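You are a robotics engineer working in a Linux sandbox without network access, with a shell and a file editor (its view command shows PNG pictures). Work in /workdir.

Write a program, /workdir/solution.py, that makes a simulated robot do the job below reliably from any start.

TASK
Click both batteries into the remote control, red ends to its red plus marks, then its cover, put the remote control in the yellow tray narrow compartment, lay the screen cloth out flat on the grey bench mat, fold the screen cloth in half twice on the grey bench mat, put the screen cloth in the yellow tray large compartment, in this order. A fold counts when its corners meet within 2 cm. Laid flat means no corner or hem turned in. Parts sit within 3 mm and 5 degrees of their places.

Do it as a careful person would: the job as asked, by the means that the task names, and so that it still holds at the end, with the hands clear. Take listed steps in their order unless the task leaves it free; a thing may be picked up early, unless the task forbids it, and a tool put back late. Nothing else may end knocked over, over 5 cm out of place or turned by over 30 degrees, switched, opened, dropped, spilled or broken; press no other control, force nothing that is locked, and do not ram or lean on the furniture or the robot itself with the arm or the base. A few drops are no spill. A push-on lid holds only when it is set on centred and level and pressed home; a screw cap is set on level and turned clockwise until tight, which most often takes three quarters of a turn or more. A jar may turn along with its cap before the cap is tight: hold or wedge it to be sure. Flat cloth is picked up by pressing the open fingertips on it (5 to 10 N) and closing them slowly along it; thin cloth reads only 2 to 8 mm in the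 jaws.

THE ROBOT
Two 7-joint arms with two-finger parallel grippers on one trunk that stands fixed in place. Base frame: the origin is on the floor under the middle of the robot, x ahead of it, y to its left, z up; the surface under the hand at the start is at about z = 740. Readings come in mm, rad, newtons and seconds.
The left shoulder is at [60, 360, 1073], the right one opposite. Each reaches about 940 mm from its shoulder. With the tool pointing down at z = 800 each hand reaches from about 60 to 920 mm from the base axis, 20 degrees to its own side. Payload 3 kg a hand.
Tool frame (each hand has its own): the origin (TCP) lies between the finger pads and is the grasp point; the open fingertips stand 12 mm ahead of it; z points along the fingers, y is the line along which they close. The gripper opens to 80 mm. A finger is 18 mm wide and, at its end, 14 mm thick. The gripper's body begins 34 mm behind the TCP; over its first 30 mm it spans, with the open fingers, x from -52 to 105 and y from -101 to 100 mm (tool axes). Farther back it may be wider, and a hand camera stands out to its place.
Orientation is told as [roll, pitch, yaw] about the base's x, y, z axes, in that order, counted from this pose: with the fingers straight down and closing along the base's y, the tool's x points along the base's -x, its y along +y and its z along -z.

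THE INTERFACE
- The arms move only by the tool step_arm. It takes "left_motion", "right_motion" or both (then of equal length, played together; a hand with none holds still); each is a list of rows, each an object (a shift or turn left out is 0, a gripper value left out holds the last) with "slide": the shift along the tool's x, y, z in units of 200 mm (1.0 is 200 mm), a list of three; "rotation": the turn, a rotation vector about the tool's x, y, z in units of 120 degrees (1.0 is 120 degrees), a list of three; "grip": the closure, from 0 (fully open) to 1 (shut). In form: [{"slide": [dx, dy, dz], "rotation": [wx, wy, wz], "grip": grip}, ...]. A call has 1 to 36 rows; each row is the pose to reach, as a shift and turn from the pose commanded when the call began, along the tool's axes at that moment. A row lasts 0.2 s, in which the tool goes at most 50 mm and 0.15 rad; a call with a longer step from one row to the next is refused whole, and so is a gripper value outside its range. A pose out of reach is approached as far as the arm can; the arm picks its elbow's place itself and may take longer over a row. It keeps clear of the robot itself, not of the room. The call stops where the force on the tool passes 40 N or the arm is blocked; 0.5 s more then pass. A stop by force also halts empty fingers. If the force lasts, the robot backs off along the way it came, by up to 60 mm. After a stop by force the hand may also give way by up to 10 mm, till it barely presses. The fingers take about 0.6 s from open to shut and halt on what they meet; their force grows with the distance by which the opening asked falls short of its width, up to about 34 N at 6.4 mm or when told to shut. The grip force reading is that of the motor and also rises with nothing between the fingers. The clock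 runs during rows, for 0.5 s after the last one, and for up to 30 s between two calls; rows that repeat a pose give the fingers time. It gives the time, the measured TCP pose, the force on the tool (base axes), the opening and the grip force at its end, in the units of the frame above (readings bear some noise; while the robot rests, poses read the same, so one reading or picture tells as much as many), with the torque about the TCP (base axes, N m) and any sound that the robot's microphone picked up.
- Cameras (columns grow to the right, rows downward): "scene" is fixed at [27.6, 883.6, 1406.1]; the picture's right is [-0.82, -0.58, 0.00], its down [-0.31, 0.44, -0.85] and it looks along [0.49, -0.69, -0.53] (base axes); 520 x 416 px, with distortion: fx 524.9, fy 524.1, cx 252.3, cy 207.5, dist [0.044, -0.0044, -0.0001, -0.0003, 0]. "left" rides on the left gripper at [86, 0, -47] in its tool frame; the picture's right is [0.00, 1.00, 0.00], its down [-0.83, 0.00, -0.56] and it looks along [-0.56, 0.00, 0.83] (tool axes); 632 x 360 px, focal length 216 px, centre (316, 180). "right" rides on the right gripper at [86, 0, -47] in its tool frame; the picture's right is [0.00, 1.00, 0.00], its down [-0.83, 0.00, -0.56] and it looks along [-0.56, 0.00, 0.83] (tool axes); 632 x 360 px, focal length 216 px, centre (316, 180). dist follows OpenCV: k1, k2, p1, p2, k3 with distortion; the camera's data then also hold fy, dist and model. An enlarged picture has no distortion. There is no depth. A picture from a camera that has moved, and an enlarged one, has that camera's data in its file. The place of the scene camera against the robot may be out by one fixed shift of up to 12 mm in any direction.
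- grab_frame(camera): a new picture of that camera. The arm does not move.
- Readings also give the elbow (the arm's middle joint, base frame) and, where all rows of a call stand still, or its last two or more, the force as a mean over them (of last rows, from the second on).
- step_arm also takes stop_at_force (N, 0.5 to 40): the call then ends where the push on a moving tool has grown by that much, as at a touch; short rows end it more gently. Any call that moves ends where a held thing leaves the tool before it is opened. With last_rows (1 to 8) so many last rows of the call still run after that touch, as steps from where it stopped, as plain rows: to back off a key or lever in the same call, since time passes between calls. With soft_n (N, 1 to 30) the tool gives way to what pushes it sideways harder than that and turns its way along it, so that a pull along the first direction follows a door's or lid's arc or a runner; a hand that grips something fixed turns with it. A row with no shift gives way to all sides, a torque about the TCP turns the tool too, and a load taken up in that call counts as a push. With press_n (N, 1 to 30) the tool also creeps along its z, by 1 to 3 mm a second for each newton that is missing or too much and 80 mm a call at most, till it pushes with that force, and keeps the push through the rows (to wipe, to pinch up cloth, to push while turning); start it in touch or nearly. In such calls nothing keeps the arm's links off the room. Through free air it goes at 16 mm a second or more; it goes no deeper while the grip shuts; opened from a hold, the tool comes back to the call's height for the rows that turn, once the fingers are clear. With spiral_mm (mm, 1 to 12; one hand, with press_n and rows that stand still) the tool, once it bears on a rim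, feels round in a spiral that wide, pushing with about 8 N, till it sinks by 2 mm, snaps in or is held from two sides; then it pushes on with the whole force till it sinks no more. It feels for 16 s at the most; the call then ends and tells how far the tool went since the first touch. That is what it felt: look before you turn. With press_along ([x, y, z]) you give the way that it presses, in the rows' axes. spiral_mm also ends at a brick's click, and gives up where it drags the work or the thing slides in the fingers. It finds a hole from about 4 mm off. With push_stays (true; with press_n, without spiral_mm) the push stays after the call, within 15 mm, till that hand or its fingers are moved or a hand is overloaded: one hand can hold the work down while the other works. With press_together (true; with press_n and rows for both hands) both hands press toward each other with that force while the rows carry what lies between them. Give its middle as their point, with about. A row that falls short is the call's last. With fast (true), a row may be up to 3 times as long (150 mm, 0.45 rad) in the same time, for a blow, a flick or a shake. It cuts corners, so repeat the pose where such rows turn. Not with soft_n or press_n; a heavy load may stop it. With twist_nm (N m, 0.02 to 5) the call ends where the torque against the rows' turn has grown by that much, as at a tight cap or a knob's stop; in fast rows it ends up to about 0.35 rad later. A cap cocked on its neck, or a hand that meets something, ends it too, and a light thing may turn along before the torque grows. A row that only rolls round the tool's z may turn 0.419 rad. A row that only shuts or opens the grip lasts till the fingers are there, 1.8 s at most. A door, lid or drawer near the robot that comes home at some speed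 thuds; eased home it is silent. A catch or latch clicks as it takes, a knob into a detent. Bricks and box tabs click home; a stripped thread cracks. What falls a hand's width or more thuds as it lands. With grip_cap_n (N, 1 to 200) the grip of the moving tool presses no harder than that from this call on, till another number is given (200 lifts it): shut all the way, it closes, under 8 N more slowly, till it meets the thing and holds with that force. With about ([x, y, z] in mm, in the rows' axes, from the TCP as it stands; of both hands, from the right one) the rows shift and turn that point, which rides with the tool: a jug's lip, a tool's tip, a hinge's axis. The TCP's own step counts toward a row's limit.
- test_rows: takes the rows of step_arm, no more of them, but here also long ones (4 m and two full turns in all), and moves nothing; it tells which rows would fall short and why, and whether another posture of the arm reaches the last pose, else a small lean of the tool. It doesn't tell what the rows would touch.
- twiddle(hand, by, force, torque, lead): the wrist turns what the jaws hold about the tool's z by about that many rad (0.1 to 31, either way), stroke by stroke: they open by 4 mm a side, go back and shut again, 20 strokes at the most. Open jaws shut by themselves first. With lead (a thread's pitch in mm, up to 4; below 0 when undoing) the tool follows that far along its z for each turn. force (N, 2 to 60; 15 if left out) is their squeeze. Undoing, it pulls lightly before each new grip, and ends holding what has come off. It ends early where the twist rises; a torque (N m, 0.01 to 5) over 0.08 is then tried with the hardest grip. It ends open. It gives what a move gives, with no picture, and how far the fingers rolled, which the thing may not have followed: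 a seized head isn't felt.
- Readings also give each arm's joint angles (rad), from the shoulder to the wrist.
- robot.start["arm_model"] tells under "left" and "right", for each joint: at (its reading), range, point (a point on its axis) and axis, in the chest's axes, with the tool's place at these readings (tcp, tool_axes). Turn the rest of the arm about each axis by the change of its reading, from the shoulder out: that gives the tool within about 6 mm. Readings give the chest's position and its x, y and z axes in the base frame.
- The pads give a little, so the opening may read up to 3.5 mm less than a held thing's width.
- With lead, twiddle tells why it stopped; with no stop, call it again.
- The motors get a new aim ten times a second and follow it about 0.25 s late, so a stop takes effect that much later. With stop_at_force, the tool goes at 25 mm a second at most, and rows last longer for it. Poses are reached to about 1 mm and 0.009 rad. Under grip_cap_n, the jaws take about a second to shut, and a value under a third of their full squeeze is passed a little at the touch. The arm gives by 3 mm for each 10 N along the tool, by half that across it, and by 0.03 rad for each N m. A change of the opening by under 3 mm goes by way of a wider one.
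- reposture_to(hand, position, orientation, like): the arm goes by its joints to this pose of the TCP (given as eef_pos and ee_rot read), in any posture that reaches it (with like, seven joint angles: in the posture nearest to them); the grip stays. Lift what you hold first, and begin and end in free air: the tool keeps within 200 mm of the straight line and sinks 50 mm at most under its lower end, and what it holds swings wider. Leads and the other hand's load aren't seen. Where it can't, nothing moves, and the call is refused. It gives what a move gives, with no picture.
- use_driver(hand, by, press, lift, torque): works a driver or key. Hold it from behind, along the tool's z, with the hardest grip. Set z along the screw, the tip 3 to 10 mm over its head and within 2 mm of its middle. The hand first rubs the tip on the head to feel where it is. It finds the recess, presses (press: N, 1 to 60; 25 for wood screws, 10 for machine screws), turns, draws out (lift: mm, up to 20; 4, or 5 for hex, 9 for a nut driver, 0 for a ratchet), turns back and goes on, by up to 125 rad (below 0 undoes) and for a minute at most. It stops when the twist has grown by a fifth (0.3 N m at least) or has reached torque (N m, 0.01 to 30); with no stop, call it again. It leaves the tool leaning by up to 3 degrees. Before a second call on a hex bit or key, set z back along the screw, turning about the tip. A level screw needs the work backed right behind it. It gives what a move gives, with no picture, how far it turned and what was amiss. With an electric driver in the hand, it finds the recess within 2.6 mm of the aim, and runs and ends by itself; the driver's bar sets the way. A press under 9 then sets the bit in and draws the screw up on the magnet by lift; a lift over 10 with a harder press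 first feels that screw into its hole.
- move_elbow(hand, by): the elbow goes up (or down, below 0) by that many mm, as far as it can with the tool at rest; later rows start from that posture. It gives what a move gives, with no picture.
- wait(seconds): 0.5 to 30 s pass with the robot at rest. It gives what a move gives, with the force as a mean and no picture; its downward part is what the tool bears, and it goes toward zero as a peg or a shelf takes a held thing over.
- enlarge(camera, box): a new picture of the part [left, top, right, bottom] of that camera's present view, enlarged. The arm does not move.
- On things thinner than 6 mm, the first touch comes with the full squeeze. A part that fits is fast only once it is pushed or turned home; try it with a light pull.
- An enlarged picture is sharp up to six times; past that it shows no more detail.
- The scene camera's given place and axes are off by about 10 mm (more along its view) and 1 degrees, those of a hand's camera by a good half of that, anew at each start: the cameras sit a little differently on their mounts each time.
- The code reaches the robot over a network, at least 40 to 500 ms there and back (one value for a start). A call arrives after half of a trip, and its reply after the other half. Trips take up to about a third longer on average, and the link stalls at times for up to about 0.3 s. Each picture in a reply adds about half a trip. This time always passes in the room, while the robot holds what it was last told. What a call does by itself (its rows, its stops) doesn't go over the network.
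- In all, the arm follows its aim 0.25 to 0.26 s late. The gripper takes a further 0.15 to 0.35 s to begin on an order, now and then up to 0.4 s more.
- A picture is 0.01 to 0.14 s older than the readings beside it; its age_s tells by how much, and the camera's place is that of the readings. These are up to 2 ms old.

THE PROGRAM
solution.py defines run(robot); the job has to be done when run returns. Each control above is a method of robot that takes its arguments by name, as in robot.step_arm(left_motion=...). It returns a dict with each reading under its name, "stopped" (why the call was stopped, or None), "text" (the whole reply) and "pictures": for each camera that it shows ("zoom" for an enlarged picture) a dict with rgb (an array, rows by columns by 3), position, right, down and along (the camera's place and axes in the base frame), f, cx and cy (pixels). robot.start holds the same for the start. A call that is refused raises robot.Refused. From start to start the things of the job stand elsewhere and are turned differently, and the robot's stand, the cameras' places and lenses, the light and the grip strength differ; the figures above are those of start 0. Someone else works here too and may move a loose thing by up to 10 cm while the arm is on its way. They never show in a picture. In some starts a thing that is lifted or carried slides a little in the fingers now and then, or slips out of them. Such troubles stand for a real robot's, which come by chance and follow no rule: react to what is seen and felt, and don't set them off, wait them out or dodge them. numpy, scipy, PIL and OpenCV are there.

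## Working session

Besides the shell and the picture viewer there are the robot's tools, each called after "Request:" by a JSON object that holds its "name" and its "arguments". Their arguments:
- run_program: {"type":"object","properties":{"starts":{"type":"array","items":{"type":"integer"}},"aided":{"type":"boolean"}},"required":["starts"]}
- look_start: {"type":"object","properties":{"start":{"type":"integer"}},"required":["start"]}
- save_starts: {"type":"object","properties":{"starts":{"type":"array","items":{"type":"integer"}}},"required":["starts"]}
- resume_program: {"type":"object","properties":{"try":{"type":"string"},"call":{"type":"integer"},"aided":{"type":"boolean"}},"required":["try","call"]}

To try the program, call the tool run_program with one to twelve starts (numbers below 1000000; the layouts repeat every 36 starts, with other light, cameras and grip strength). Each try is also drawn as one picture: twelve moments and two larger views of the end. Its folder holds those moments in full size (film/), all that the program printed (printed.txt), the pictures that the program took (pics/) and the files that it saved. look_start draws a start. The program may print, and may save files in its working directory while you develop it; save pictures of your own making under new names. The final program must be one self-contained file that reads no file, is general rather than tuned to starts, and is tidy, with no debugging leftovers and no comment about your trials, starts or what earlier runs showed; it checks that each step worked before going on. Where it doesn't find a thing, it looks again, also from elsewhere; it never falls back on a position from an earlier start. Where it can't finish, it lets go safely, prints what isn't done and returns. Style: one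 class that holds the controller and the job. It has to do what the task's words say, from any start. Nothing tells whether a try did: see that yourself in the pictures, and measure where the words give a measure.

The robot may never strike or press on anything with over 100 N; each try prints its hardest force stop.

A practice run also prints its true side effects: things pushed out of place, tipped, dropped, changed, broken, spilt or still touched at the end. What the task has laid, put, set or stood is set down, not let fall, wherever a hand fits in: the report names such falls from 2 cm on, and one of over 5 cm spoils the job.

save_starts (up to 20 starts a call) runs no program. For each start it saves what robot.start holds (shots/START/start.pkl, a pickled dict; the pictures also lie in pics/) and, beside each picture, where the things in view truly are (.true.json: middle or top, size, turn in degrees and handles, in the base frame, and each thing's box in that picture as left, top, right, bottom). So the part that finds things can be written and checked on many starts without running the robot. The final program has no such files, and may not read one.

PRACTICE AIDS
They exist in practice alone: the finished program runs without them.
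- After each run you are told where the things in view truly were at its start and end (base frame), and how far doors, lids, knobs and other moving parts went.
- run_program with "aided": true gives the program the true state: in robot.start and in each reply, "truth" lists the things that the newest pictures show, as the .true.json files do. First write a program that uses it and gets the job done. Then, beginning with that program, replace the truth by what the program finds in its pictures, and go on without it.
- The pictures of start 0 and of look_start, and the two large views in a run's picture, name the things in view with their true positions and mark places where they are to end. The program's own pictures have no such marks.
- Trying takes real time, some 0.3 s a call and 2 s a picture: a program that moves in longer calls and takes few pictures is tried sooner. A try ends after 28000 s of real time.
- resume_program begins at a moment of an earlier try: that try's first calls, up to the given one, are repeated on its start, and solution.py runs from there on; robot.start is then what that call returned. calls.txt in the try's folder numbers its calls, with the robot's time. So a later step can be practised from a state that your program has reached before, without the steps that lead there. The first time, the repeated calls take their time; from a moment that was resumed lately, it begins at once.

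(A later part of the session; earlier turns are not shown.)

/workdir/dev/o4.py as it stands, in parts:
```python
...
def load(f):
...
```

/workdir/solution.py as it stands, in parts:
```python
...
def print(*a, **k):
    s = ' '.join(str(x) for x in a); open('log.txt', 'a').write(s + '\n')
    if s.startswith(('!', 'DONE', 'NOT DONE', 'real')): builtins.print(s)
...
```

```bash
cd /workdir && cat src/e_cloth.py; cat dev/k1.py dev/kk.py
```

```text
    # ---- the cloth ----

    def see_cloth(self, reach=215):
        """Looks at the cloth from above, till all of it is near the middle of the view."""
        elsewhere = [self.mat.centre + [0, shift] for shift in (0, -220, 220)]
        for _ in range(8):
            guess = self.cloth
            view = self.view_of("left", np.r_[guess.centre, TABLE], 1.85 * reach, reach, wrap(guess.yaw, 0, np.pi / 2))
            whole = self.find_cloth(view)
            if whole and np.linalg.norm(whole.centre - guess.centre) < 60:
                self.cloth = whole
                return whole
            reach = max(reach, 215)
            rough = whole or self.spot(view, "orange", TABLE)
            if not rough and not elsewhere:
                break
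            self.cloth = rough or box(elsewhere.pop(0), 0, TABLE)
        raise Unfinished("the cloth is not to be found")

    def cloth_site(self, board):
        """Where the flat cloth has the most room, and how much."""
        places = (self.mat.centre + grid(70, 300, 5)).reshape(-1, 2)
        square = wrap(self.tray.yaw, 0, np.pi / 2)
        best = []
        for yaw in np.radians(np.arange(-24, 25, 2)):
            site = box(places, yaw, TABLE, np.full(2, CLOTH_SIDE))
            corners = places[:, None] + turn(CORNERS * (CLOTH_SIDE / 2 - 15), yaw)
            spans = np.linalg.norm(corners - [SHOULDER[hand][:2] for hand in HANDS * 2], axis=-1)
            room = np.min([gap_between(site, self.tray), gap_between(site, board), margin_within(site, self.mat) + 10,
                           spans.min(1) - REACH[0] + 15, REACH[1] + 15 - spans.max(1)], 0)
            scores = np.minimum(room, 25) - 0.03 * np.linalg.norm(places - self.cloth.centre, axis=1) - 5 * abs(yaw - square)
            best.append((scores.max(), room[scores.argmax()], box(places[scores.argmax()], yaw, TABLE, site.size)))
        return max(best, key=lambda option: option[0])[1:]

    def side_by_side(self, places, z, yaw):
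        """Poses for the left and the right hand, with their cameras turned outward."""
        return {hand: pose(place, z, yaw + side * np.pi / 2) for hand, place, side in zip(HANDS, places, (-1, 1))}

    def drag(self, tools, ends):
        """Presses the shut fingertips on the cloth and draws them along to their ends."""
        self.travel({hand: raised(tool, 30) for hand, tool in tools.items()}, opening=0)
        self.move({hand: raised(tool, 3) for hand, tool in tools.items()}, step=12, stop_at_force=6)
        self.jaws(list(tools), [0] * 3, press_n=4)
        self.move({hand: np.r_[ends[hand], self.aim[hand][2:]] for hand in tools}, step=15, press_n=4)
        self.move({hand: raised(self.aim[hand], 50) for hand in tools})

    def lay_flat(self, site):
        """Pulls the far and the near corners outward in turn, till the cloth shows its full size every way."""
        for pull in range(9):
            cloth = self.see_cloth()
            tips = tips_of(cloth, site.yaw)
            yaw = angle_of(tips[:2].sum(0) - tips[2:].sum(0))
            tips = tips_of(cloth, yaw)
            spans = [np.linalg.norm(np.subtract(*(edge_of(cloth, cloth.centre + aside * heading(way + np.pi / 2), way + back)
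                                                  for back in (0, np.pi))))
                     for way in (yaw, yaw + np.pi / 2) for aside in np.linspace(-0.35, 0.35, 7) * cloth.size[1]]
            print('  flat', round(cloth.area / CLOTH_SIDE ** 2, 3), round(min(spans)), self.robot.truth['screen cloth'][0]['lies_open'])
            if pull % 2 == 0 and cloth.area > V['flat'] * CLOTH_SIDE ** 2 and min(spans) > V['span'] and min(gap_between(cloth, thing) for thing in (self.tray, self.board)) > 0:
                return cloth
            edge = slice(2, 4) if pull % 2 else slice(0, 2)
            inward = (tips.mean(0) - tips) / np.linalg.norm(tips.mean(0) - tips, axis=1, keepdims=True)
            ends = site.centre + turn(CORNERS * (CLOTH_SIDE / 2 - V['slack']) + [V['over'] * (1 - pull % 2), 0], site.yaw)
            self.drag(self.side_by_side((tips + 28 * inward)[edge], CLOTH_TOUCH, site.yaw), dict(zip(HANDS, ends[edge])))
            self.cloth = site
        raise Unfinished("the cloth does not lie flat")

    def press_on(self, tools, opening, force):
        """Presses the open fingertips on the cloth."""
        self.move({hand: raised(tool, 25) for hand, tool in tools.items()})
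        self.move({hand: [raised(tool, 25), raised(tool, 15), raised(tool, 3)] for hand, tool in tools.items()}, step=12, opening=opening)
        self.jaws(list(tools), [opening] * 4, press_n=force, grip_cap_n=30)

    def shut(self, hands, force):
        """Shuts the nearly closed jaws on the pleat between them, and gives the hands that have got none."""
        for attempt in range(3):
            if attempt:
                self.jaws(weak, [max(map(self.opening, weak)) + 7], press_n=force)
            self.jaws(weak if attempt else hands, [0] * 6, press_n=force)
            print('  pinch', *[f"{self.opening(hand)}/{self.reading[hand + '_grip_force']:.0f}" for hand in hands], *extra(self.reading))
            weak = [hand for hand in hands if self.reading[hand + "_grip_force"] < 15 and self.opening(hand) > 1.2]
            if not weak:
                break
        return [hand for hand in hands if self.opening(hand) <= 1.2]

    def pinch(self, tools, opening, k):
        """Gathers a pleat in each hand; a hand that gets none tries again, wider and harder. Tells whether all hold."""
        self.travel({hand: raised(tool, 35) for hand, tool in tools.items()}, opening=opening)
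        for more in (0, 4, 8):
            width, force = opening + 2 * more, V['F' + k] + more
            self.press_on(tools, width, force)
            self.jaws(list(tools), np.arange(width - V['step'], 8, -V['step']), press_n=force)
            tools = {hand: tools[hand] for hand in self.shut(list(tools), force)}
            if not tools:
                return True
        return False

    def fold(self, tools, opening, goal, way, k):
        """Lifts the cloth by two points of its fold line and lays it down along `way`, the line ending at the goal."""
        middle = np.mean([tool[:2] for tool in tools.values()], 0)

        def pair(place, z, stretch=V['stretch' + k]):
            return {hand: pose(place + (tool[:2] - middle) * stretch, z, tool[5]) for hand, tool in tools.items()}

        peek(self, k, 'before', way, middle)
        if self.pinch(tools, opening, k):
            peek(self, k, 'pinched', way, middle)
            self.move(pair(middle, 785, 1), step=15)
            peek(self, k, 'low', way, middle)
            self.move(pair(middle, 840), step=30)
            for back, z, step in V['lay' + k]:
                self.move(pair(goal - back * way, z), step=step)
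                peek(self, k, z, way, middle)
            print('  laid', [self.opening(hand) for hand in tools], extra(self.reading))
        self.jaws(list(tools), [40, 40])
        self.move({hand: raised(self.aim[hand], 80) for hand in tools})

    def first_fold(self, cloth):
        yaw = wrap(cloth.yaw, 0, np.pi / 2)
        tips = tips_of(cloth, yaw)
        far, near = tips[:2].mean(0), tips[2:].mean(0)
        yaw, middle = angle_of(far - near), (far + near) / 2
        way = heading(yaw + np.pi / 2)
        middle = middle + V['bias1'] * way
        tools = {hand: pose(middle + side * (CLOTH_SIDE / 2 - V['inset']) * heading(yaw), CLOTH_TOUCH, yaw)
                 for hand, side in zip(HANDS, (1, -1))}
        self.fold(tools, V['W1'], middle + 75 * way, way, '1')

    def bare_margin(self, cloth, hem, yaw):
        """How far the lower layer sticks out at this point of its hem: the upper layer's edge casts a shadow."""
        view = self.picture("left", np.r_[hem + 20 * heading(yaw + np.pi / 2), cloth.z], 70)
        band = hem + turn(grid(40, 30, 0.5) + [0, 30], yaw)
        inside = cv2.erode(np.uint8(coloured(view, "orange")), np.ones((5, 5)))
        shades = self.sample(view, np.where(inside, view.tones.brightness, np.nan), band, cloth.z)
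        rises = np.nan_to_num(shades[4:] / shades[:-4] - 1).mean(1)
        print('  rise', rises.max().round(3), 1 + rises.argmax() / 2, np.sort(rises)[-12].round(3))
        return 1 + rises.argmax() / 2 if rises.max() > 0.015 else 0.0

    def second_fold(self, cloth):
        tips = tips_of(cloth, wrap(cloth.yaw, 0, np.pi))
        yaw, middle = angle_of(tips[1] - tips[3]), (tips[1] + tips[3]) / 2
        along, across = heading(yaw), heading(yaw + np.pi / 2)
        spine = edge_of(cloth, (tips[0] + tips[2]) / 2 + V['bias2'] * along - 40 * across, yaw + np.pi / 2)
        hem = edge_of(cloth, middle + V['biash'] * along + 40 * across, yaw - np.pi / 2)
        print('  skew', ((spine - hem) @ along).round(1), turn(tips - middle, -yaw).round().tolist(), turn(np.array(self.robot.truth['screen cloth'][0]['own_corners'])[:, :2] - middle, -yaw).round().tolist())
        margin = self.bare_margin(cloth, hem, yaw)
        print('  margin', margin, 'middle width', np.linalg.norm(spine - hem).round(1))
        tools = self.side_by_side([spine - V['spine'] * across, hem + min(margin - 11.5, 8) * across], CLOTH_TOUCH, yaw)
        self.fold(tools, V['W2'], (tools["left"] + tools["right"])[:2] / 2 - 75 * along, -along, '2')

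    def turn_stack(self, cloth, by):
        """Turns the folded cloth about its middle under the open fingertips."""
        yaw = wrap(cloth.yaw, 0, np.pi / 2)
        tool = pose(cloth.centre, CLOTH_TOUCH + 1, yaw - np.pi / 2 * (by > 0))
        self.travel({"left": raised(tool, 35)}, opening=78)
        self.press_on({"left": tool}, 78, V['Ft'])
        self.move({"left": self.aim["left"] + [0, 0, 0, 0, 0, by]}, press_n=V['Ft'])
        self.move({"left": raised(self.aim["left"], 50)})
        self.cloth = box(cloth.centre, yaw + by, cloth.z)

    def stow_cloth(self, cloth):
        hand, yaw = "left", wrap(cloth.yaw, 0, np.pi / 2)
        goal = self.in_tray(LARGE)
        goal.yaw = wrap(self.tray.yaw, 0, np.pi / 2)
        lead = np.pi / 4 if V['carry'] == 'corner' else np.pi / 2
        out, way, twist = heading(yaw + lead), heading(goal.yaw + lead), lead - np.pi / 2
        if V['carry'] == 'scoop':
            spine = edge_of(cloth, cloth.centre, yaw + lead)
            openings = np.r_[np.arange(V['W3'], 9, -7), 8]
            path = []
            for width in openings:
                tool = pose(spine + (V['out'] - V['W3']) * out, TABLE, yaw, 0, -3.5 / (max(width, 30) + 14))
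                axes = axes_of(tool)
                path.append(tool - np.r_[(axes @ [0, -width / 2, TIP])[:2], (axes @ [0, width / 2 + 14, TIP])[2], 0, 0, 0])
            self.travel({hand: raised(path[0], 35)}, opening=openings[0])
            self.press_on({hand: path[0]}, openings[0], V['F3'])
            sunk = self.aim[hand][2] - path[0][2]
            self.play({hand: [raised(tool, sunk) for tool in path[1:-1]]}, openings[1:-1], press_n=V['F3'])
            held, rest = not self.shut([hand], V['F3']), 100 - V['W3']
        elif V['carry'] == 'along':
            twist = -np.pi / 2
            tool = pose(edge_of(cloth, cloth.centre, yaw + lead) - V['in3'] * out, CLOTH_TOUCH + 2, yaw + twist)
            held, rest = self.pinch({hand: tool}, V['W3'], '3'), 82 - V['in3']
        else:
            twist -= np.pi / 2
            tool = pose(tips_of(cloth, yaw)[0] - V['in3'] * out, TABLE + TIP, yaw + twist)
            held, rest = self.pinch({hand: tool}, V['W3'], '3'), 115 - V['in3']
        peek(self, '3', 'pinched', out, cloth.centre)
        if held:
            self.move({hand: pose(self.aim[hand][:2] + 8 * out, 780, yaw + twist)}, step=10)
            self.move({hand: pose(self.aim[hand][:2] + 20 * out, V['lift'], yaw + twist)}, step=12)
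            peek(self, '3', 'lifted', out, cloth.centre)
            self.move({hand: [pose(goal.centre - back * way, V['lift'], goal.yaw + twist) for back in (110, 30)]}, step=18)
            peek(self, '3', 'rim', way, goal.centre)
            self.move({hand: [pose(goal.centre + (rest - 26) * way, 805, goal.yaw + twist), pose(goal.centre + rest * way, 763, goal.yaw + twist)]}, step=15)
            peek(self, '3', 'laid', way, goal.centre)
            self.play({hand: [self.aim[hand] + np.r_[way * (width - 8) / 2 * (twist == 0), 0, 0, 0, 0] for width in (16, 24, 32, 32)]}, [16, 24, 32, 32])
        self.let_go(hand, 32)
L0 = [(175, 930, 30), (175, 900, 30), (115, 865, 20), (0, 762, 20)]
V = dict(flat=0.93, span=300, over=10, slack=15, lay1=L0, lay2=L0, bias1=0, inset=18, W1=50, F1=10, F2=8, F3=6, step=8, bias2=0, biash=2, spine=4, W2=50, stretch1=1, stretch2=1,
         W3=36, out=8, lift=812, carry='scoop', in3=5, Ft=4)
V.update([dict(), dict(W3=26, spine=0, F3=4), dict(carry='corner', W3=78, in3=24, F3=2), dict(W3=48, bias2=-5), dict(carry='along', W3=50, in3=2, F3=8, spine=0, bias2=-5), dict(W3=80, spine=8, bias2=3, Ft=8)][N // 36 % 6])
def corners(j): return np.array(j.robot.truth['screen cloth'][0]['own_corners'])
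fmt = lambda L: ' '.join('(%d %d)' % tuple(d) for d in np.round(L))
def gaps(j, tag):
    K = corners(j)[:, :2]; yaw = wrap(j.cloth.yaw, 0, np.pi / 2)
    if tag == 'strip': L = turn(K - K[0], -yaw); print('!', tag, fmt([L[3], L[2] - L[1]]))
    elif tag != 'flat':
        yaw = wrap(j.cloth.yaw, angle_of(K.mean(0) - j.cloth.centre) + np.pi / 4, np.pi / 2)
        print('!', tag, fmt(turn(K[1:] - K[0], -yaw)), 'max', round(max(np.linalg.norm(a - b) for a in K for b in K)), j.cloth.size.round())
    views[tag] = (j.cloth, K, j.lens)
views = {}
def peek(j, k, tag, way, middle):
    if k == '1' or tag in ('before', 900, 865): return
    if tag == 'low': views[k + 'low'] = [j.picture(h) for h in HANDS]
    elif tag == 'pinched':
        if k == '2': return
        eye(j)
    else: scene(j, np.r_[middle, 830 if tag == 930 else 770], 170)
    K = corners(j); D = turn((K[1:] - K[0])[:, :2], -angle_of(-way))
    print('  c' + k, tag, fmt(D), (K[1:, 2] - K[0, 2]) if tag == 930 else '', [j.opening(h) for h in HANDS])
def run(robot):
    t0 = time.time(); robot = Rec(robot); j = Job(robot)
    try:
        j.survey(); room, site = j.cloth_site(j.board); print(' site', round(room), site.centre.round(), round(np.degrees(site.yaw)))
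        c = j.lay_flat(site); gaps(j, 'flat')
        j.first_fold(c); c = j.see_cloth(); gaps(j, 'strip'); print('  call', len(robot.log) - 1)
        j.second_fold(c); c = j.see_cloth(140); gaps(j, 'quarter'); print('  call', len(robot.log) - 1)
        j.turn_stack(c, np.pi / 2 if V['carry'] == 'corner' else -np.pi / 2); c = j.see_cloth(140); gaps(j, 'turned'); print('  call', len(robot.log) - 1)
        j.stow_cloth(c); j.cloth = j.in_tray(LARGE); c = j.see_cloth(140); gaps(j, 'tray'); print('DONE', turn(c.centre - j.in_tray(LARGE).centre, -j.tray.yaw).round(), round(time.time() - t0))
    except Unfinished as e: print('NOT DONE', e)
    pickle.dump(views, open('views.pkl', 'wb'))
```

```bash
cd /workdir && cat src/c_see.py; cat dev/rec.py dev/cx.py dev/t6.py dev/lg.sh
```

```text
    def sample(self, view, image, xy, z):
        """The image's values at these places on the level plane at height z; nan outside the view."""
        xy = np.asarray(xy, float)
        pixels = self.project(view, np.concatenate([xy, np.full(xy.shape[:-1] + (1,), z)], -1))
        return map_coordinates(np.float32(image), np.moveaxis(pixels[..., ::-1], -1, 0), order=1, cval=np.nan)

    def patches(self, view, mask, z, least):
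        """The mask's whole patches of at least that area, as boxes on the level plane at height z, largest first."""
        contours, family = cv2.findContours(np.uint8(mask), cv2.RETR_CCOMP, cv2.CHAIN_APPROX_NONE)
        outlines = [np.float32(self.locate(view, contour[:, 0], z)) for index, contour in enumerate(contours)
                    if family[0, index, 3] < 0 and len(contour) > 12
                    and ((contour > 0) & (contour < np.array(mask.shape[::-1]) - 1)).all()]
        boxes = [box_round(outline) for outline in outlines if cv2.contourArea(outline) > least]
        return sorted(boxes, key=lambda patch: -patch.area)

    def snap(self, layers, guess, size, z, rounds):
        """Shifts and turns a rectangle to where the (view, image) layers rise most on the way out across its sides.

        Each round gives a step in mm, how many steps it shifts, and how many it turns.
        """
        points, normals = rim_of(size, size.sum() / 60)
        centre, yaw = guess.centre, guess.yaw
        for step, shifts, turns in rounds:
            centres = centre + grid(shifts * step, shifts * step, step).reshape(-1, 1, 2)
            yaws = yaw + np.arange(-turns, turns + 1) * step / np.linalg.norm(size / 2)
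            rims = [points + way * (0.7 * step + 0.3) * normals for way in (1, -1)]
            rises = np.array([[np.subtract(*(self.sample(view, image, centres + turn(rim, angle), z) for rim in rims))
                               for angle in yaws] for view, image in layers])
            scores = np.clip(np.nan_to_num(rises), -0.1, 0.25).max(0).mean(-1)
            best = np.unravel_index(scores.argmax(), scores.shape)
            centre, yaw = centres[best[1], 0], yaws[best[0]]
        return SimpleNamespace(centre=centre, yaw=yaw, size=size, z=z, score=scores.max())

    def at_height(self, view, thing, z, new_z):
        """Moves a thing that was taken to lie at height z to the height where it really lies."""
        place = self.camera(view)[0]
        thing.centre = place[:2] + (thing.centre - place[:2]) * (place[2] - new_z) / (place[2] - z)
        thing.z = new_z
        return thing

    def height_by_size(self, view, z, ratio):
        """The height of a thing that looks `ratio` times its size when taken to lie at height z."""
        camera_z = self.camera(view)[0][2]
        return camera_z - (camera_z - z) / ratio

    @staticmethod
    def floor_at(height, floors):
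        """The floor that is at about this height, else the height itself."""
        nearest = min(floors, key=lambda floor: abs(floor - height))
        return nearest if height < nearest + 4.5 else min(height, TABLE + 45)

    def spot(self, view, colour, z):
        """Roughly where the largest patch of that colour lies, though it may be partly hidden."""
        count, _, stats, middles = cv2.connectedComponentsWithStats(np.uint8(coloured(view, colour)))
        if count < 2 or stats[1:, cv2.CC_STAT_AREA].max() < 2500:
            return None
        return box(self.locate(view, middles[1 + stats[1:, cv2.CC_STAT_AREA].argmax()], z), 0.0, z)

    def find_remote(self, view):
        """The remote control, by its label and its two red plus marks. Its yaw points from the bay to the label."""
        top = BOARD_TOP + REMOTE_SIZE[2]
        model = LABEL_PLACE - PLUS_PLACES.mean(0)
        for level in (1.05, 0.85, 1.3):
            for label in self.patches(view, view.tones.brightness > level, top, 600):
                if np.abs(label.size - LABEL_SIZE).max() > 6:
                    continue
                for yaw in (label.yaw, label.yaw + np.pi):
                    areas = [label.centre + turn(grid(9, 8, 0.4) + plus - LABEL_PLACE, yaw) for plus in PLUS_PLACES]
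                    reds = [np.nan_to_num(self.sample(view, view.tones.redness, area, top)) for area in areas]
                    if not 0.015 < min(red.mean() for red in reds) <= max(red.mean() for red in reds) < 0.35:
                        continue
                    marks = np.mean([np.average(area, (0, 1), np.dstack([red, red])) for area, red in zip(areas, reds)], 0)
                    height = self.height_by_size(view, top, np.linalg.norm(label.centre - marks) / np.linalg.norm(model))
                    remote = SimpleNamespace(centre=marks, yaw=angle_of(label.centre - marks) - angle_of(model), view=view)
                    remote.floor = self.floor_at(height - REMOTE_SIZE[2], (TABLE, TRAY_FLOOR, BOARD_TOP))
                    self.at_height(view, remote, top, remote.floor + REMOTE_SIZE[2])
                    remote.centre = remote.centre - turn(PLUS_PLACES.mean(0), remote.yaw)
                    remote.dbg = height
                    return remote
        return None

    def find_batteries(self, view, z=BOARD_TOP + BATTERY_RADIUS):
        """The batteries in view, taken to lie at height z. Their yaws point to their red ends."""
        blue, red = coloured(view, "blue"), coloured(view, "red")
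        ends = self.patches(view, red, z, 90)
        found = []
        for battery in self.patches(view, cv2.morphologyEx(np.uint8(blue | red), cv2.MORPH_CLOSE, np.ones((3, 3))), z, 450):
            offsets = [turn(end.centre - battery.centre, -battery.yaw) for end in ends]
            offsets = [offset[0] for offset in offsets if np.abs(np.abs(offset) - [17, 0]).max() < 5]
            if np.abs(battery.size - BATTERY_SIZE).max() < 10 and len(offsets) == 1:
                battery.yaw += np.pi * (offsets[0] < 0)
                battery.centre = battery.centre + 0.7 * heading(battery.yaw)
                battery.z = z
                found.append(battery)
        return found

    def find_loose_battery(self, view):
        """Of the batteries that lie in no slot, the one nearest to where the last was."""
        seated = self.remote.floor + SEATED
        loose = [battery for battery in self.find_batteries(view, seated) if self.slot_of(battery) is None]
        for battery in loose:
            height = self.height_by_size(view, seated, battery.size[0] / BATTERY_SIZE[0]) - BATTERY_RADIUS
            self.at_height(view, battery, seated, self.floor_at(height, (TABLE, BOARD_TOP)) + BATTERY_RADIUS)
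        return min(loose, key=lambda battery: np.linalg.norm(battery.centre - self.battery.centre), default=None)

    def find_cover(self, view):
        for level in (0.65, 0.75, 0.55, 0.9, 0.45):
            for cover in self.patches(view, view.tones.brightness < level, BOARD_TOP + COVER_SIZE[2], 2200):
                if np.abs(cover.size - COVER_SIZE[:2] - 2).max() < 9 and cover.area > 0.88 * cover.size.prod():
                    z = (BOARD_TOP if self.board and gap_to(self.board, cover.centre) < 0 else TABLE) + COVER_SIZE[2]
                    self.at_height(view, cover, BOARD_TOP + COVER_SIZE[2], z)
                    return self.snap([(view, view.tones.brightness)], cover, COVER_SIZE[:2], z, [(1.2, 4, 2), (0.2, 5, 4)])
        return None

    def find_board(self, view, guess):
        board = self.snap([(view, -view.tones.brightness)], guess, BOARD_SIZE, BOARD_TOP, [(6, 20, 10), (2, 3, 3), (0.7, 3, 3)])
        print('  board', board.centre.round(1), np.degrees(board.yaw).round(1), round(board.score, 2))
        return board if board.score > 0.05 else None

    def find_mat(self, views):
        """The grey mat lies square to the robot, between paler or coloured surfaces."""
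        layers = [(view, view.tones.brightness + view.tones.saturation) for view in views]
        mat = self.snap(layers, box([500, 100], 0, TABLE), MAT_SIZE, TABLE, [(5, 36, 0), (2.5, 3, 0)])
        print('  mat', mat.centre.round(1), round(mat.score, 2))
        return mat if mat.score > 0.07 else None

    def find_cloth(self, view):
        """The largest orange patch on the mat."""
        for patch in self.patches(view, coloured(view, "orange"), TABLE + 2, 9000):
            if gap_to(self.mat, patch.centre) < 0:
                patch.z, patch.view = TABLE + 2, view
                return patch
        return None

    def find_tray(self, view):
        """The tray, if all of it is in view. Its yaw points to the narrow compartment."""
        for patch in self.patches(view, coloured(view, "yellow"), TRAY_RIM, 0.7 * TRAY_SIZE.prod()):
            if np.abs(patch.size - TRAY_SIZE).max() < 12:
                across = grid(12, 80, 1.0) + [DIVIDER, 0]
                yaws = (patch.yaw, patch.yaw + np.pi)
                profiles = [np.nanmedian(self.sample(view, view.tones.brightness, patch.centre + turn(across, yaw),
                                                     TRAY_RIM - 5), 0) for yaw in yaws]
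                patch.yaw, patch.z = yaws[np.argmax(np.ptp(profiles, axis=1))], TRAY_RIM
                return patch
        return None

    def view_of(self, hand, target, distance, reach, yaw=None):
        """A view from straight above, with the target a little beyond the middle and so clear of the fingers."""
        facing = self.arm_heading(hand, target)
        if self.reach_margin(hand, target) < 90 and np.linalg.norm(target[:2] - SHOULDER[hand][:2]) < 500:
            facing += 2 * YAW_MIDDLE[hand]
        yaw = facing if yaw is None else wrap(yaw, facing, np.pi)
        beside = np.r_[heading(yaw) * max(0, reach - 0.33 * distance), 0]
        self.travel({hand: self.viewpoint(target + beside, distance, yaw)})
        return self.picture(hand, target, reach)

    def seek(self, name, finder, distance=165, reach=55):
        """Looks at a thing from close by. Where it is not at its last place, searches for it from higher up."""
        guess = getattr(self, name)
        places = [guess.centre + offset for offset in ([0, 0], [0, 170], [0, -170], [-90, 60], [90, -60], [0, 380])]
        for _ in range(12):
            target = np.r_[guess.centre, guess.z]
            found = finder(self.view_of(self.hand_for(target), target, distance, reach, guess.yaw + np.pi / 2))
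            if found and np.linalg.norm(found.centre - guess.centre) < 0.08 * distance:
                setattr(self, name, found)
                return found
            while not found and places:
                target = np.r_[np.clip(places.pop(0), [340, -450], [660, 550]), guess.z]
                found = finder(self.view_of(self.hand_for(target), target, max(distance, 320), reach + 130))
            if not found:
                break
            guess = found
        raise Unfinished(f"the {name} is not to be found")

import pickle, time
class Rec:
    def __init__(s, robot): s._r = robot; s.start = robot.start; s.Refused = robot.Refused; s.log = [('start', {}, robot.start)]; s.truth = {}; s.note(robot.start)
    def note(s, r):
        for n in {t['name'] for t in r.get('truth', [])}: s.truth[n] = [t for t in r['truth'] if t['name'] == n]
    def __getattr__(s, n):
        f = getattr(s._r, n)
        def g(**kw):
            t = time.time(); r = f(**kw); r['real'] = time.time() - t; s.log.append((n, kw, r)); s.note(r)
            if 'limit at 40' in r.get('text', ''): print('  HARD', len(s.log) - 1, {k: (len(v) if isinstance(v, list) else v) for k, v in kw.items()}, [s.log[-2][2].get(h + k) for h in HANDS for k in ('_eef_pos', '_wrist_force', '_opening')], r['text'].replace('\n', ' | '))
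            return r
        return g
    def dump(s): pickle.dump(s.log, open('log.pkl', 'wb'))
def extra(r):
    return [l[:160] for l in r['text'].split('\n') if not any(l.startswith(k) for k in ('left_', 'right_', 'chest', 'time_s', 'right joints', 'left joints'))]

def cloth_truth(j, tag=''):
    c = j.robot.truth['screen cloth'][0]; K = np.array(c['own_corners'])
    gap = max(np.linalg.norm(a - b) for a in K for b in K)
    print('!', tag, 'gap %.0f' % gap, K.astype(int).tolist(), 'top', c['top_z'], 'open', c['lies_open'])
    return K
def scene(j, centre, half=220):
    if not hasattr(j, 'sc'): j.sc = j.robot.grab_frame(camera='scene')['pictures']['scene']
    p = j.sc; q = np.array([p['right'], p['down'], p['along']]) @ (np.array(centre) - p['position'])
    u = q[:2] / q[2] * p['f'] + [p['cx'], p['cy']]; w = half / q[2] * p['f']
    j.robot.enlarge(camera='scene', box=[int(max(0, u[0] - w)), int(max(0, u[1] - w * .8)), int(min(520, u[0] + w)), int(min(416, u[1] + w * .8))])
def eye(j, h='left'): j.robot.enlarge(camera=h, box=[176, 190, 456, 348])
def show(j, h, tag=''):
    r = j.reading; print('!', tag, h[0], r[h + '_eef_pos'], r[h + '_ee_rot'], 'F', r[h + '_wrist_force'], 'M', r[h + '_moment'], 'open', r[h + '_opening'], r[h + '_grip_force'], extra(r))
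def resumed(robot):
    robot = Rec(robot)
    if 'left_eef_pos' not in robot.start: robot.start = robot.wait(seconds=0.5)
    return Job(robot)
def variant(tag):
    for k in range(99):
        try: os.mkdir(f'/workdir/var/{tag}_{k}'); return k
        except FileExistsError: pass
def scoop_pose(inner, yaw, side, W, h):
    roll = side * np.arcsin(h / (max(W, 30) + 14)); t = pose(inner, 0, yaw, 0, roll); A = axes_of(t)
    t[:2] -= (A @ [0, side * W / 2, TIP])[:2]
    t[2] = TABLE + 0.2 - (A @ [0, -side * (W / 2 + 14), TIP])[2]
    return t
def run(robot):
    t0 = time.time(); robot = Rec(robot); j = Job(robot)
    try:
        j.survey(); j.fit_batteries(); j.fit_cover(); j.stow_remote(); print('DONE')
    except Unfinished as e: print('NOT DONE', e)
    print('real', round(time.time() - t0))
#!/bin/bash
# lg.sh run : condensed logs sorted by variant
for n in $(ls -d /workdir/runs/$1_start* | sed 's/.*start//' | sort -n); do echo "== $n v$((n/36%6)) L$((n%36)): $(grep -v -E "lens|board|  mat|rise|  laid|HARD|skew|site|${2:-xxxx}" /workdir/runs/$1_start$n/log.txt | sed 's/stops so far.*//; s/middle width.*//; s/^ *//' | cut -c1-110 | tr '\n' '|')"; done
```

```bash
cd /workdir && cat src/d_remote.py
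```

```text
    # ---- getting ready ----

    def calibrate(self, hand, target):
        """Finds how the hand's camera sits on its mount, from five views of a thing that shows detail."""
        facing = self.arm_heading(hand, target)
        for swing in (0.9, 0.6):
            views = []
            for yaw, pitch, distance, shift in ((0, NADIR, 260, (0, 0)), (swing, NADIR, 200, (0, 60)), (0, 0.15, 190, (0, 0)),
                                                (-swing, NADIR, 200, (0, -60)), (0, NADIR, 190, (60, 0))):
                middle = target + np.r_[turn(shift, facing + yaw), 0]
                self.travel({hand: self.viewpoint(middle, distance, facing + yaw, pitch)})
                views.append(self.picture(hand, target, 95))
            lens = self.fit_lens(views)
            print('  lens', hand, lens if lens is None else lens.round(1), getattr(self, 'debug', 0))
            if lens is not None:
                self.lens[hand] = lens
                return

    def survey(self):
        """Finds all the things of the job roughly, and calibrates both cameras on them."""
        for x, shift in ((520, 0), (600, 30), (540, -110), (430, 110)):
            targets = {"left": np.array([x, 280 + shift, TABLE]), "right": np.array([x, -200 + shift, TABLE])}
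            self.travel({hand: self.viewpoint(target, 370, 0) for hand, target in targets.items()})
            left, right = self.picture("left"), self.picture("right")
            near = self.picture("right", targets["right"], 210)
            self.mat = self.find_mat([left, right])
            self.tray = self.find_tray(left) or self.spot(left, "yellow", TRAY_RIM)
            self.cloth = self.mat and (self.find_cloth(left) or self.find_cloth(right))
            self.battery = next(iter(self.find_batteries(near)), None)
            self.board = self.battery and self.find_board(near, self.battery)
            if self.mat and self.tray and self.cloth and self.board:
                break
        else:
            raise Unfinished("the things of the job are not all to be found")
        self.calibrate("left", np.r_[self.cloth.centre, TABLE + 15])
        self.see_tray()
        self.calibrate("right", np.r_[self.board.centre, TABLE + 15])
        self.mat = self.find_mat([left, right]) or self.mat
        self.board = self.find_board(near, self.board) or self.board
        self.remote = self.find_remote(near) or self.board
        self.cover = self.find_cover(near) or self.board

    def free_place(self, size, near, yaws, hands):
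        """A place on the mat, close to `near` and within the hands' reach, with room for a thing of that size."""
        places = (self.mat.centre + grid(220, 440, 10)).reshape(-1, 2)
        reach = np.array([min(self.reach_margin(hand, place) for hand in hands) for place in places])
        scores = []
        for yaw in yaws:
            points = places[:, None] + turn(rim_of(size, 20)[0], yaw)
            room = np.min([gap_to(thing, points) for thing in (self.board, self.tray, self.cloth)]
                          + [30 - gap_to(self.mat, points)], 0).min(1)
            scores.append(np.minimum(np.minimum(room, reach), 20) - 0.02 * np.linalg.norm(places - near, axis=1))
        best = np.unravel_index(np.argmax(scores), np.shape(scores))
        return box(places[best[1]], yaws[best[0]], TABLE)

    # ---- handling rigid things ----

    def ways_to_carry(self, thing, goal):
        """Each hand's ways to take the thing to the goal, as (margin in mm, hand, half turn of the grip), best first."""
        ways = [(min(self.reach_margin(hand, [thing.centre, goal.centre]), 30 + 5 * (hand == "right"),
                     *(200 * self.wrist_margin(hand, end.centre, end.yaw + flip) - 20 for end in (thing, goal))), hand, flip)
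                for hand in HANDS for flip in (0, np.pi)]
        return sorted(ways, reverse=True)

    def tool_at(self, hand, thing, z, flip=0.0):
        return pose(thing.centre, z, self.wrist_yaw(hand, thing.centre, thing.yaw + flip))

    def grasp(self, hand, tool, width):
        """Closes the jaws at the pose. Tells whether they hold something of that width; if not, they let go."""
        self.travel({hand: raised(tool, 30)}, opening=width + 14, height=805)
        self.move({hand: tool}, step=10, stop_at_force=8)
        if np.abs(self.aim[hand] - tool)[:3].max() < 4:
            self.jaws([hand], [0, 0])
            if self.holds(hand, width):
                return True
        print('  no grasp', (self.aim[hand] - tool).round(1), self.opening(hand), extra(self.reading))
        self.let_go(hand, width + 14)
        return False

    def holds(self, hand, width):
        return -4 < self.opening(hand) - width < 2.5

    def carry(self, hand, tool, height, width):
        """Takes what the hand holds slowly to over the pose, at that height. Tells whether it is still held."""
        over = np.r_[tool[:2], height, tool[3:]]
        reached = self.move({hand: [np.r_[self.aim[hand][:2], height, self.aim[hand][3:]], over]}, step=16)
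        if not reached: print('  carry', (self.aim[hand] - over).round(2), self.opening(hand), extra(self.reading))
        return reached and self.holds(hand, width)

    def lower(self, hand, tool, start, beyond, force=5):
        """Lowers what the hand holds until it touches, and gives how far over the pose that was."""
        self.move({hand: raised(tool, start)}, step=10, stop_at_force=12)
        self.move({hand: raised(tool, -beyond)}, step=2.5, stop_at_force=force)
        print('  lower', (self.measured(hand) - tool)[:3].round(1), self.opening(hand), self.heard[-12:])
        return self.measured(hand)[2] - tool[2]

    def let_go(self, hand, opening):
        self.jaws([hand], [opening] * 2)
        self.move({hand: raised(self.aim[hand], 30)}, step=15)

    def set_down(self, hand, tool, height, width):
        if self.carry(hand, tool, height, width) or self.holds(hand, width):
            self.lower(hand, np.r_[self.aim[hand][:2], tool[2], self.aim[hand][3:]], 12, 14)
        self.let_go(hand, width + 6)

    def true_up(self, hand, tool):
        """The pose, corrected for how far the hand stands off its aim as its camera's data tell."""
        return tool - np.r_[(self.picture(hand).tool - self.aim[hand])[:2], 0, 0, 0, 0]

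    def press(self, xy, top, yaw, force):
        """Presses a part down with the shut fingertips, and gives how far over `top` it then stands."""
        hand = max(HANDS, key=lambda hand: min(self.reach_margin(hand, xy), 5 * (hand == "right")))
        tool = pose(xy, top + TIP, self.wrist_yaw(hand, xy, yaw, np.pi))
        self.travel({hand: raised(tool, 18)}, opening=0, height=805)
        self.move({hand: raised(tool, -0.35 * force)}, step=2.5, stop_at_force=force)
        over = self.measured(hand)[2] - tool[2]
        print('  press', round(over, 1), self.reading[hand + '_wrist_force'], self.heard[-12:])
        self.move({hand: raised(self.aim[hand], 25)})
        return over

    # ---- the remote control ----

    def see_remote(self):
        return self.seek("remote", self.find_remote, reach=72)

    def on_remote(self, local):
        return box(self.remote.centre + turn(local, self.remote.yaw), self.remote.yaw, self.remote.floor)

    def slot_of(self, battery):
        """The slot in which the battery lies with its red end to the plus mark, if any."""
        for index, slot in enumerate(SLOTS):
            offset = turn(battery.centre - self.on_remote(slot).centre, -self.remote.yaw)
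            if (np.abs(offset) < [4.5, 2.5]).all() and abs(wrap(battery.yaw - self.remote.yaw)) < 0.12:
                return index
        return None

    def insert_battery(self, slot, tilt):
        """Lays a loose battery in the slot, with the hand tilted away from the other slot by that angle."""
        battery = self.seek("battery", self.find_loose_battery)
        goal = self.on_remote(slot)
        width, depth = 2 * BATTERY_RADIUS, 8.5 if tilt else 7.5
        height = max(goal.z + REMOTE_SIZE[2], battery.z) + depth + 13
        margin, hand, flip = self.ways_to_carry(battery, goal)[0]
        direct = margin > -15
        if not direct:
            hands = [max(HANDS, key=lambda hand: self.reach_margin(hand, end.centre)) for end in (battery, goal)]
            goal = self.free_place(np.array([60.0, 60.0]), battery.centre, [goal.yaw + np.pi / 2], hands)
            margin, hand, flip = self.ways_to_carry(battery, goal)[0]
        print(' battery', battery.centre.round(), battery.z, hand, round(margin), direct)
        grip = self.tool_at(hand, battery, battery.z + depth, flip)
        if not self.grasp(hand, grip, width):
            return
        if not direct:
            self.battery = goal
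            return self.set_down(hand, self.tool_at(hand, goal, goal.z + BATTERY_RADIUS + depth, flip), height, width)
        tool = self.tool_at(hand, goal, goal.z + SEATED + 4.5, flip)
        tool[3] = -tilt * np.sign(slot[1]) * np.cos(flip)
        tool[:3] -= axes_of(tool)[:, 2] * depth
        if self.carry(hand, tool, height, width) and -2.5 < self.lower(hand, self.true_up(hand, tool), 12, 5) < 9:
            return self.let_go(hand, width + 6)
        self.set_down(hand, grip, height, width)

    def fit_batteries(self):
        pressed = set()
        for _ in range(16):
            remote = self.see_remote()
            filled = {self.slot_of(battery) for battery in self.find_batteries(remote.view, remote.floor + SEATED)} - {None}
            pressed &= filled
            if len(pressed) == len(SLOTS):
                return
            if filled - pressed:
                index = min(filled - pressed)
                top = remote.floor + SEATED + BATTERY_RADIUS
                if self.press(self.on_remote(SLOTS[index]).centre, top, remote.yaw, 20) < 1.2:
                    pressed.add(index)
            else:
                outward = [np.linalg.norm(self.on_remote(slot * [1, 11]).centre - self.cloth.centre) for slot in SLOTS]
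                index = min({0, 1} - filled, key=outward.__getitem__)
                self.insert_battery(SLOTS[index], 0.35 * len(filled))
        raise Unfinished("the batteries do not click in")

    def fit_cover(self):
        width = COVER_SIZE[1]
        for _ in range(7):
            cover = self.seek("cover", self.find_cover)
            remote = self.see_remote()
            goal = self.on_remote(BAY)
            cover.yaw = wrap(cover.yaw, goal.yaw, np.pi)
            _, hand, flip = self.ways_to_carry(cover, goal)[0]
            grip = self.tool_at(hand, cover, cover.z - 1, flip)
            if not self.grasp(hand, grip, width):
                continue
            tool = self.tool_at(hand, goal, remote.z - 1, flip)
            if self.carry(hand, tool, tool[2] + 25, width):
                tool = self.true_up(hand, tool)
                for nudge in ([0, 0], [-1.2, 0], [-0.4, 1.0], [-0.4, -1.0], [1.0, 0]):
                    over = self.lower(hand, tool + np.r_[turn(nudge, goal.yaw), 0, 0, 0, 0], 23, 6, force=7)
                    if over < 7 or not self.holds(hand, width):
                        break
                    self.move({hand: raised(self.aim[hand], 4)})
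                if -3 < over < 7:
                    self.let_go(hand, width + 12)
                    self.see_remote()
                    if abs(self.press(self.on_remote(BAY).centre, remote.z, remote.yaw, 25)) < 1.8:
                        return
                    continue
            self.set_down(hand, grip, tool[2] + 25, width)
        raise Unfinished("the cover does not click on")

    def see_tray(self):
        return self.seek("tray", self.find_tray, distance=400, reach=170)

    def in_tray(self, along):
        return box(self.tray.centre + along * heading(self.tray.yaw), self.tray.yaw + np.pi / 2, TRAY_FLOOR)

    def move_remote(self, goal):
        """Sets the remote control down at the goal, either way round, or as far on the way as one hand can."""
        remote, width = self.remote, REMOTE_SIZE[1]
        goals = [box(goal.centre, goal.yaw + end, goal.z) for end in (0, np.pi)]
        (margin, hand, flip), goal = max(((self.ways_to_carry(remote, goal)[0], goal) for goal in goals), key=lambda way: way[0][0])
        if margin < -15:
            goal = self.free_place(REMOTE_SIZE[:2] + [0, 50], goal.centre, [0, np.pi / 4, np.pi / 2, -np.pi / 4], HANDS)
            goals = [box(goal.centre, goal.yaw + end, goal.z) for end in (0, np.pi)]
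            (margin, hand, flip), goal = max(((self.ways_to_carry(remote, goal)[0], goal) for goal in goals), key=lambda way: way[0][0])
        print(' remote', remote.centre.round(), remote.floor, goal.centre.round(), hand, round(margin))
        rise = REMOTE_SIZE[2] - 3
        if self.grasp(hand, self.tool_at(hand, remote, remote.floor + rise, flip), width):
            self.set_down(hand, self.tool_at(hand, goal, goal.z + rise, flip), TABLE + 54 + rise, width)
            self.remote = box(self.aim[hand], goal.yaw, goal.z + REMOTE_SIZE[2])

    def stow_remote(self):
        for _ in range(8):
            self.see_tray()
            remote, goal = self.see_remote(), self.in_tray(NARROW)
            offset = turn(remote.centre - goal.centre, -goal.yaw)
            print('  offset', offset.round(1), remote.dbg)
            if (np.abs(offset) < 20).all() and abs(wrap(remote.yaw - goal.yaw, 0, np.pi)) < 0.2 and remote.floor < TRAY_FLOOR + 6:
                return
            self.move_remote(goal)
        raise Unfinished("the remote control does not go into the tray")
```

```bash
cd /workdir && for r in 052 053; do for n in $(ls -d runs/${r}_start* | sed 's/.*start//' | sort -n); do echo "$r $n v$((n/36%6)) $(grep -E '^! (strip|quarter)' runs/${r}_start$n/log.txt | tr '\n' ' ')"; done; done; python3 - <<'E'
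import json,glob
f=sorted(glob.glob('/workdir/shots/6/*.true.json')+glob.glob('/workdir/shots/6/pics/*.true.json'))
print(f)
for t in json.load(open(f[0])) if isinstance(json.load(open(f[0])),list) else json.load(open(f[0])).get('things',[]):
    if 'cloth' in t['name']: print(t)
E
```

```text
052 870 v0 ! strip bottom-top near (6 11) far (3 -4) size [316. 156.] ! quarter (18 16) (6 12) (3 -1) max 25 size [164. 163.] 
052 899 v0 ! strip bottom-top near (14 6) far (13 8) size [320. 156.] ! quarter (19 2) (0 16) (22 -2) max 28 size [164. 162.] 
052 903 v1 ! strip bottom-top near (21 4) far (17 26) size [322. 157.] ! quarter (316 -16) (334 7) (15 -7) max 334 size [312. 157.] 
052 916 v1 ! strip bottom-top near (6 8) far (4 0) size [316. 156.] ! quarter (18 9) (9 12) (5 6) max 20 size [162. 161.] 
052 953 v2 ! strip bottom-top near (5 9) far (6 3) size [320. 157.] ! quarter (39 -9) (37 -7) (31 -15) max 40 size [166. 162.] 
052 963 v2 ! strip bottom-top near (7 11) far (6 4) size [320. 157.] ! quarter (34 8) (34 8) (27 -7) max 35 size [163. 162.] 
052 983 v3 ! strip bottom-top near (7 8) far (5 0) size [320. 157.] ! quarter (13 -10) (8 -7) (4 -2) max 17 size [162. 161.] 
052 996 v3 ! strip bottom-top near (4 10) far (2 0) size [316. 156.] ! quarter (25 10) (8 14) (4 5) max 27 size [159. 162.] 
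052 1014 v4 ! strip bottom-top near (5 10) far (4 2) size [319. 157.] ! quarter (10 17) (4 15) (1 8) max 19 size [166. 160.] 
052 1027 v4 ! strip bottom-top near (4 12) far (4 -4) size [319. 156.] ! quarter (7 16) (6 10) (28 -5) max 30 size [163. 154.] 
052 1069 v5 ! strip bottom-top near (5 9) far (4 0) size [314. 154.] ! quarter (32 31) (28 37) (5 17) max 46 size [165. 165.] 
052 1079 v5 ! strip bottom-top near (15 5) far (14 16) size [321. 157.] ! quarter (84 -65) (30 62) (-15 6) max 138 size [185. 168.] 
053 1086 v0 ! strip (6 10) (5 -1) ! quarter (14 6) (11 1) (3 5) max 15 [168. 154.] 
053 1115 v0 ! strip (8 10) (7 0) ! quarter (16 -3) (11 -15) (1 -5) max 19 [170. 155.] 
053 1119 v1 ! strip (7 10) (6 -2) ! quarter (-1 -12) (5 -12) (-2 3) max 16 [171. 159.] 
053 1132 v1 ! strip (6 7) (5 -1) ! quarter (21 -21) (10 -29) (3 -7) max 30 [173. 154.] 
053 1169 v2 ! strip (7 10) (6 2) ! quarter (20 -5) (18 -5) (10 23) max 29 [173. 158.] 
053 1179 v2 ! strip (7 8) (6 -1) ! quarter (10 -16) (19 -15) (12 9) max 25 [177. 157.] 
053 1199 v3 ! strip (6 7) (6 2) ! quarter (14 2) (11 -2) (-14 2) max 28 [172. 160.] 
053 1212 v3 ! strip (6 6) (6 0) ! quarter (19 -18) (9 -27) (0 -5) max 29 [174. 157.] 
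053 1243 v4 ! strip (7 10) (5 -3) ! quarter (18 8) (13 4) (10 17) max 20 [170. 160.] 
053 1259 v4 ! strip (8 10) (6 -2) ! quarter (43 17) (25 4) (-3 12) max 46 [181. 160.] 
053 1263 v5 ! strip (6 10) (6 2) ! quarter (11 11) (7 -3) (3 14) max 18 [170. 161.] 
053 1285 v5 ! strip (7 10) (4 1) ! quarter (-21 -31) (-19 -31) (-14 -23) max 37 [165. 152.] 
['/workdir/shots/6/pics/000_left.true.json', '/workdir/shots/6/pics/000_right.true.json', '/workdir/shots/6/pics/000_scene.true.json']
{'name': 'screen cloth', 'centre': [483.0, 176.0, 753.0], 'corners': [[377.0, 276.0, 742.0], [363.0, 74.0, 741.0], [574.0, 70.0, 741.0], [595.0, 266.0, 743.0]], 'top_z': 788.0, 'own_corners': [[363.0, 74.0, 741.0], [574.0, 70.0, 741.0], [595.0, 266.0, 743.0], [377.0, 276.0, 742.0]], 'lies_open': 0.43, 'box': [212, 0, 397, 150]}
```

```bash
cd /workdir && for n in 1169 1179; do echo == $n; grep -vE "lens|board|mat|rise|flat" runs/053_start$n/log.txt | cut -c1-200; done; ls runs/053_start1169/pics | tail -30; cat dev/rect.py dev/tile.py dev/ld.py
```

```text
== 1169
 site 25 [495. 150.] -14
  pinch 2.4/40 2.3/40
  laid [2.4, 2.3] []
! strip (7 10) (6 2)
  call 96
  skew 4.3 [[168.0, 153.0], [164.0, 0.0], [-155.0, 156.0], [-164.0, -0.0]] [[-165.0, -1.0], [159.0, -6.0], [165.0, -4.0], [-158.0, 9.0]]
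  margin 10.0 middle width 159.8
  pinch 5.9/30 2.1/40
  c2 low (282 -1) (283 -1) (10 4)  [4.9, 2.1]
  c2 930 (30 5) (11 9) (6 16) [ 0. -3. -2.] [5.1, 2.1]
  c2 762 (21 -4) (18 -4) (9 23)  [4.8, 2.1]
  laid [4.8, 2.1] []
! quarter (20 -5) (18 -5) (10 23) max 29 [173. 158.]
  call 121
! turned (25 -1) (22 -4) (12 22) max 28 [171. 160.]
  call 131
  pinch 3.5/40
  c3 pinched (-17 0) (-18 2) (4 0)  [3.5, 39.7]
  c3 lifted (-18 0) (-19 1) (3 -1)  [3.5, 39.7]
  c3 rim (-17 0) (-18 2) (4 0)  [3.5, 39.7]
  c3 laid (-17 -1) (-19 1) (4 0)  [3.5, 39.7]
! tray (24 -19) (21 -21) (5 8) max 33 [165. 162.]
DONE [-2. -6.] 612
== 1179
 site 27 [520.  80.] 2
  pinch 2.6/24 2.4/23
  laid [2.6, 2.4] []
! strip (7 8) (6 -1)
  call 86
  skew 3.3 [[164.0, 157.0], [164.0, 0.0], [-154.0, 158.0], [-164.0, -0.0]] [[-163.0, -2.0], [160.0, 1.0], [166.0, -1.0], [-156.0, 5.0]]
  margin 11.5 middle width 160.7
  pinch 8.0/22 2.2/26
  c2 low (275 2) (282 -1) (9 0)  [1.9, 2.2]
  c2 930 (55 -6) (42 0) (7 -5) [20.  4.  7.] [1.9, 2.2]
  c2 762 (11 -16) (21 -14) (12 10)  [1.9, 2.2]
  laid [1.9, 2.2] []
! quarter (10 -16) (19 -15) (12 9) max 25 [177. 157.]
  call 111
! turned (15 -12) (20 -16) (13 9) max 26 [176. 160.]
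  call 121
  pinch 4.1/23
  c3 pinched (-10 0) (-20 2) (-1 -1)  [4.1, 40.2]
  c3 lifted (-13 -7) (-24 -6) (-5 -8)  [4.0, 40.2]
  c3 rim (-13 -8) (-25 -7) (-6 -8)  [4.0, 40.2]
  c3 laid (-15 -10) (-26 -9) (-7 -10)  [4.0, 40.2]
! tray (25 -12) (25 -15) (9 2) max 29 [164. 160.]
DONE [-14.   8.] 657
098_zoom.json
098_zoom.png
119_zoom.json
119_zoom.png
120_zoom.json
120_zoom.png
131_left.json
131_left.png
132_right.json
132_right.png
135_scene.json
135_scene.png
136_zoom.json
136_zoom.png
140_zoom.json
140_zoom.png
147_zoom.json
147_zoom.png
158_zoom.json
158_zoom.png
168_zoom.json
168_zoom.png
171_zoom.json
171_zoom.png
173_zoom.json
173_zoom.png
176_zoom.json
176_zoom.png
183_zoom.json
183_zoom.png
import sys; sys.path.insert(0,'/workdir/dev')
exec(open('/workdir/dev/ld.py').read())
run,tag=sys.argv[1],sys.argv[2]; half=int(sys.argv[3]); ims=[]
for n in sys.argv[4:]:
    v=pickle.load(open(f'/workdir/runs/{run}_start{n}/views.pkl','rb'))
    if tag not in v: continue
    c,K,lens=v[tag]; j=mk(); j.lens=lens
    st=half/200; yaw=wrap(c.yaw,0,np.pi/2)
    g=grid(half,half,st)[::-1,::-1].transpose(1,0,2)
    P=c.centre+turn(g,yaw)
    im=np.dstack([np.nan_to_num(j.sample(c.view,c.view.rgb[...,k],P,c.z)) for k in range(3)])
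    m=np.median(im[150:250,150:250,0]); im=np.uint8(np.clip((im-0.45*m)*200/(0.55*m),0,255)) if 0 else np.uint8(np.clip(im*200/m,0,255)); im=im.copy()
    for i,k in enumerate(K):
        l=turn(k-c.centre,-yaw); p=(int(200-l[1]/st),int(200-l[0]/st)); cv2.circle(im,p,2,(0,0,255),-1); cv2.putText(im,str(i),(p[0]+3,p[1]-3),0,0.4,(255,255,255),1)
    cv2.putText(im,n,(3,14),0,0.5,(255,255,0),1); ims.append(im)
sheet(ims,4)
import cv2,glob,numpy as np,sys,os
# tile.py run pattern cols [scale] [from] [to]
run=sorted(glob.glob('/workdir/runs/%s*'%sys.argv[1]))[-1] if sys.argv[1]!='last' else sorted(glob.glob('/workdir/runs/*'))[-1]
f=sorted(glob.glob(run+'/'+sys.argv[2])); cols=int(sys.argv[3]); sc=float(sys.argv[4]) if len(sys.argv)>4 else 1
if len(sys.argv)>5: f=f[int(sys.argv[5]):int(sys.argv[6]) if len(sys.argv)>6 else None]
print(run,[os.path.basename(x) for x in f])
im=[cv2.imread(x) for x in f]
H=max(i.shape[0] for i in im); W=max(i.shape[1] for i in im)
out=[]
for i,x in zip(im,f):
    o=np.zeros((H,W,3),np.uint8); o[:i.shape[0],:i.shape[1]]=i
    o=cv2.resize(o,None,fx=sc,fy=sc,interpolation=cv2.INTER_AREA if sc<1 else cv2.INTER_CUBIC)
    cv2.putText(o,os.path.basename(x)[:-4],(3,14),0,0.5,(0,255,255),1); out.append(o)
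while len(out)%cols: out.append(out[0]*0)
cv2.imwrite('/workdir/v/a.png',np.vstack([np.hstack(out[i:i+cols]) for i in range(0,len(out),cols)]))
import sys, pickle, glob, numpy as np, cv2
src=''.join(open(f).read() for f in sorted(glob.glob('/workdir/src/*.py')))
exec(src.split('\ndef run(robot)')[0])
def mk():
    st=pickle.load(open('/workdir/shots/0/start.pkl','rb'))
    return Job(SimpleNamespace(start=st))
def sheet(ims,cols,scale=1,name='/workdir/v/a.png'):
    ims=[cv2.resize(np.dstack([i]*3) if i.ndim==2 else i,None,fx=scale,fy=scale,interpolation=cv2.INTER_AREA) for i in ims]
    h=max(i.shape[0] for i in ims); w=max(i.shape[1] for i in ims); rows=-(-len(ims)//cols)
    S=np.zeros((rows*h,cols*w,3),np.uint8)
    for k,i in enumerate(ims): S[k//cols*h:k//cols*h+i.shape[0],k%cols*w:k%cols*w+i.shape[1]]=i
    cv2.imwrite(name,S[:,:,::-1])
import json
def view_from(png, hand):
    d=json.load(open(png[:-3]+'json')); v=SimpleNamespace(hand=hand)
    axes=np.array([d['right'],d['down'],d['along']]).T@CAMERA_AXES.T
    v.tool=np.r_[np.array(d['position'])-axes@CAMERA_PLACE,Rotation.from_matrix(axes@TOOL_DOWN).as_euler('xyz')]
    v.rgb=cv2.imread(png)[:,:,::-1].copy(); v.focal=d['f']; v.centre=np.array([d['cx'],d['cy']])-.5; v.tones=tones_of(v.rgb); return v
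```

```bash
cd /workdir && python3 dev/rect.py 053 quarter 110 1086 1115 1119 1132 1169 1179 1199 1212 1243 1259 1263 1285
```

```text
(no output)
```

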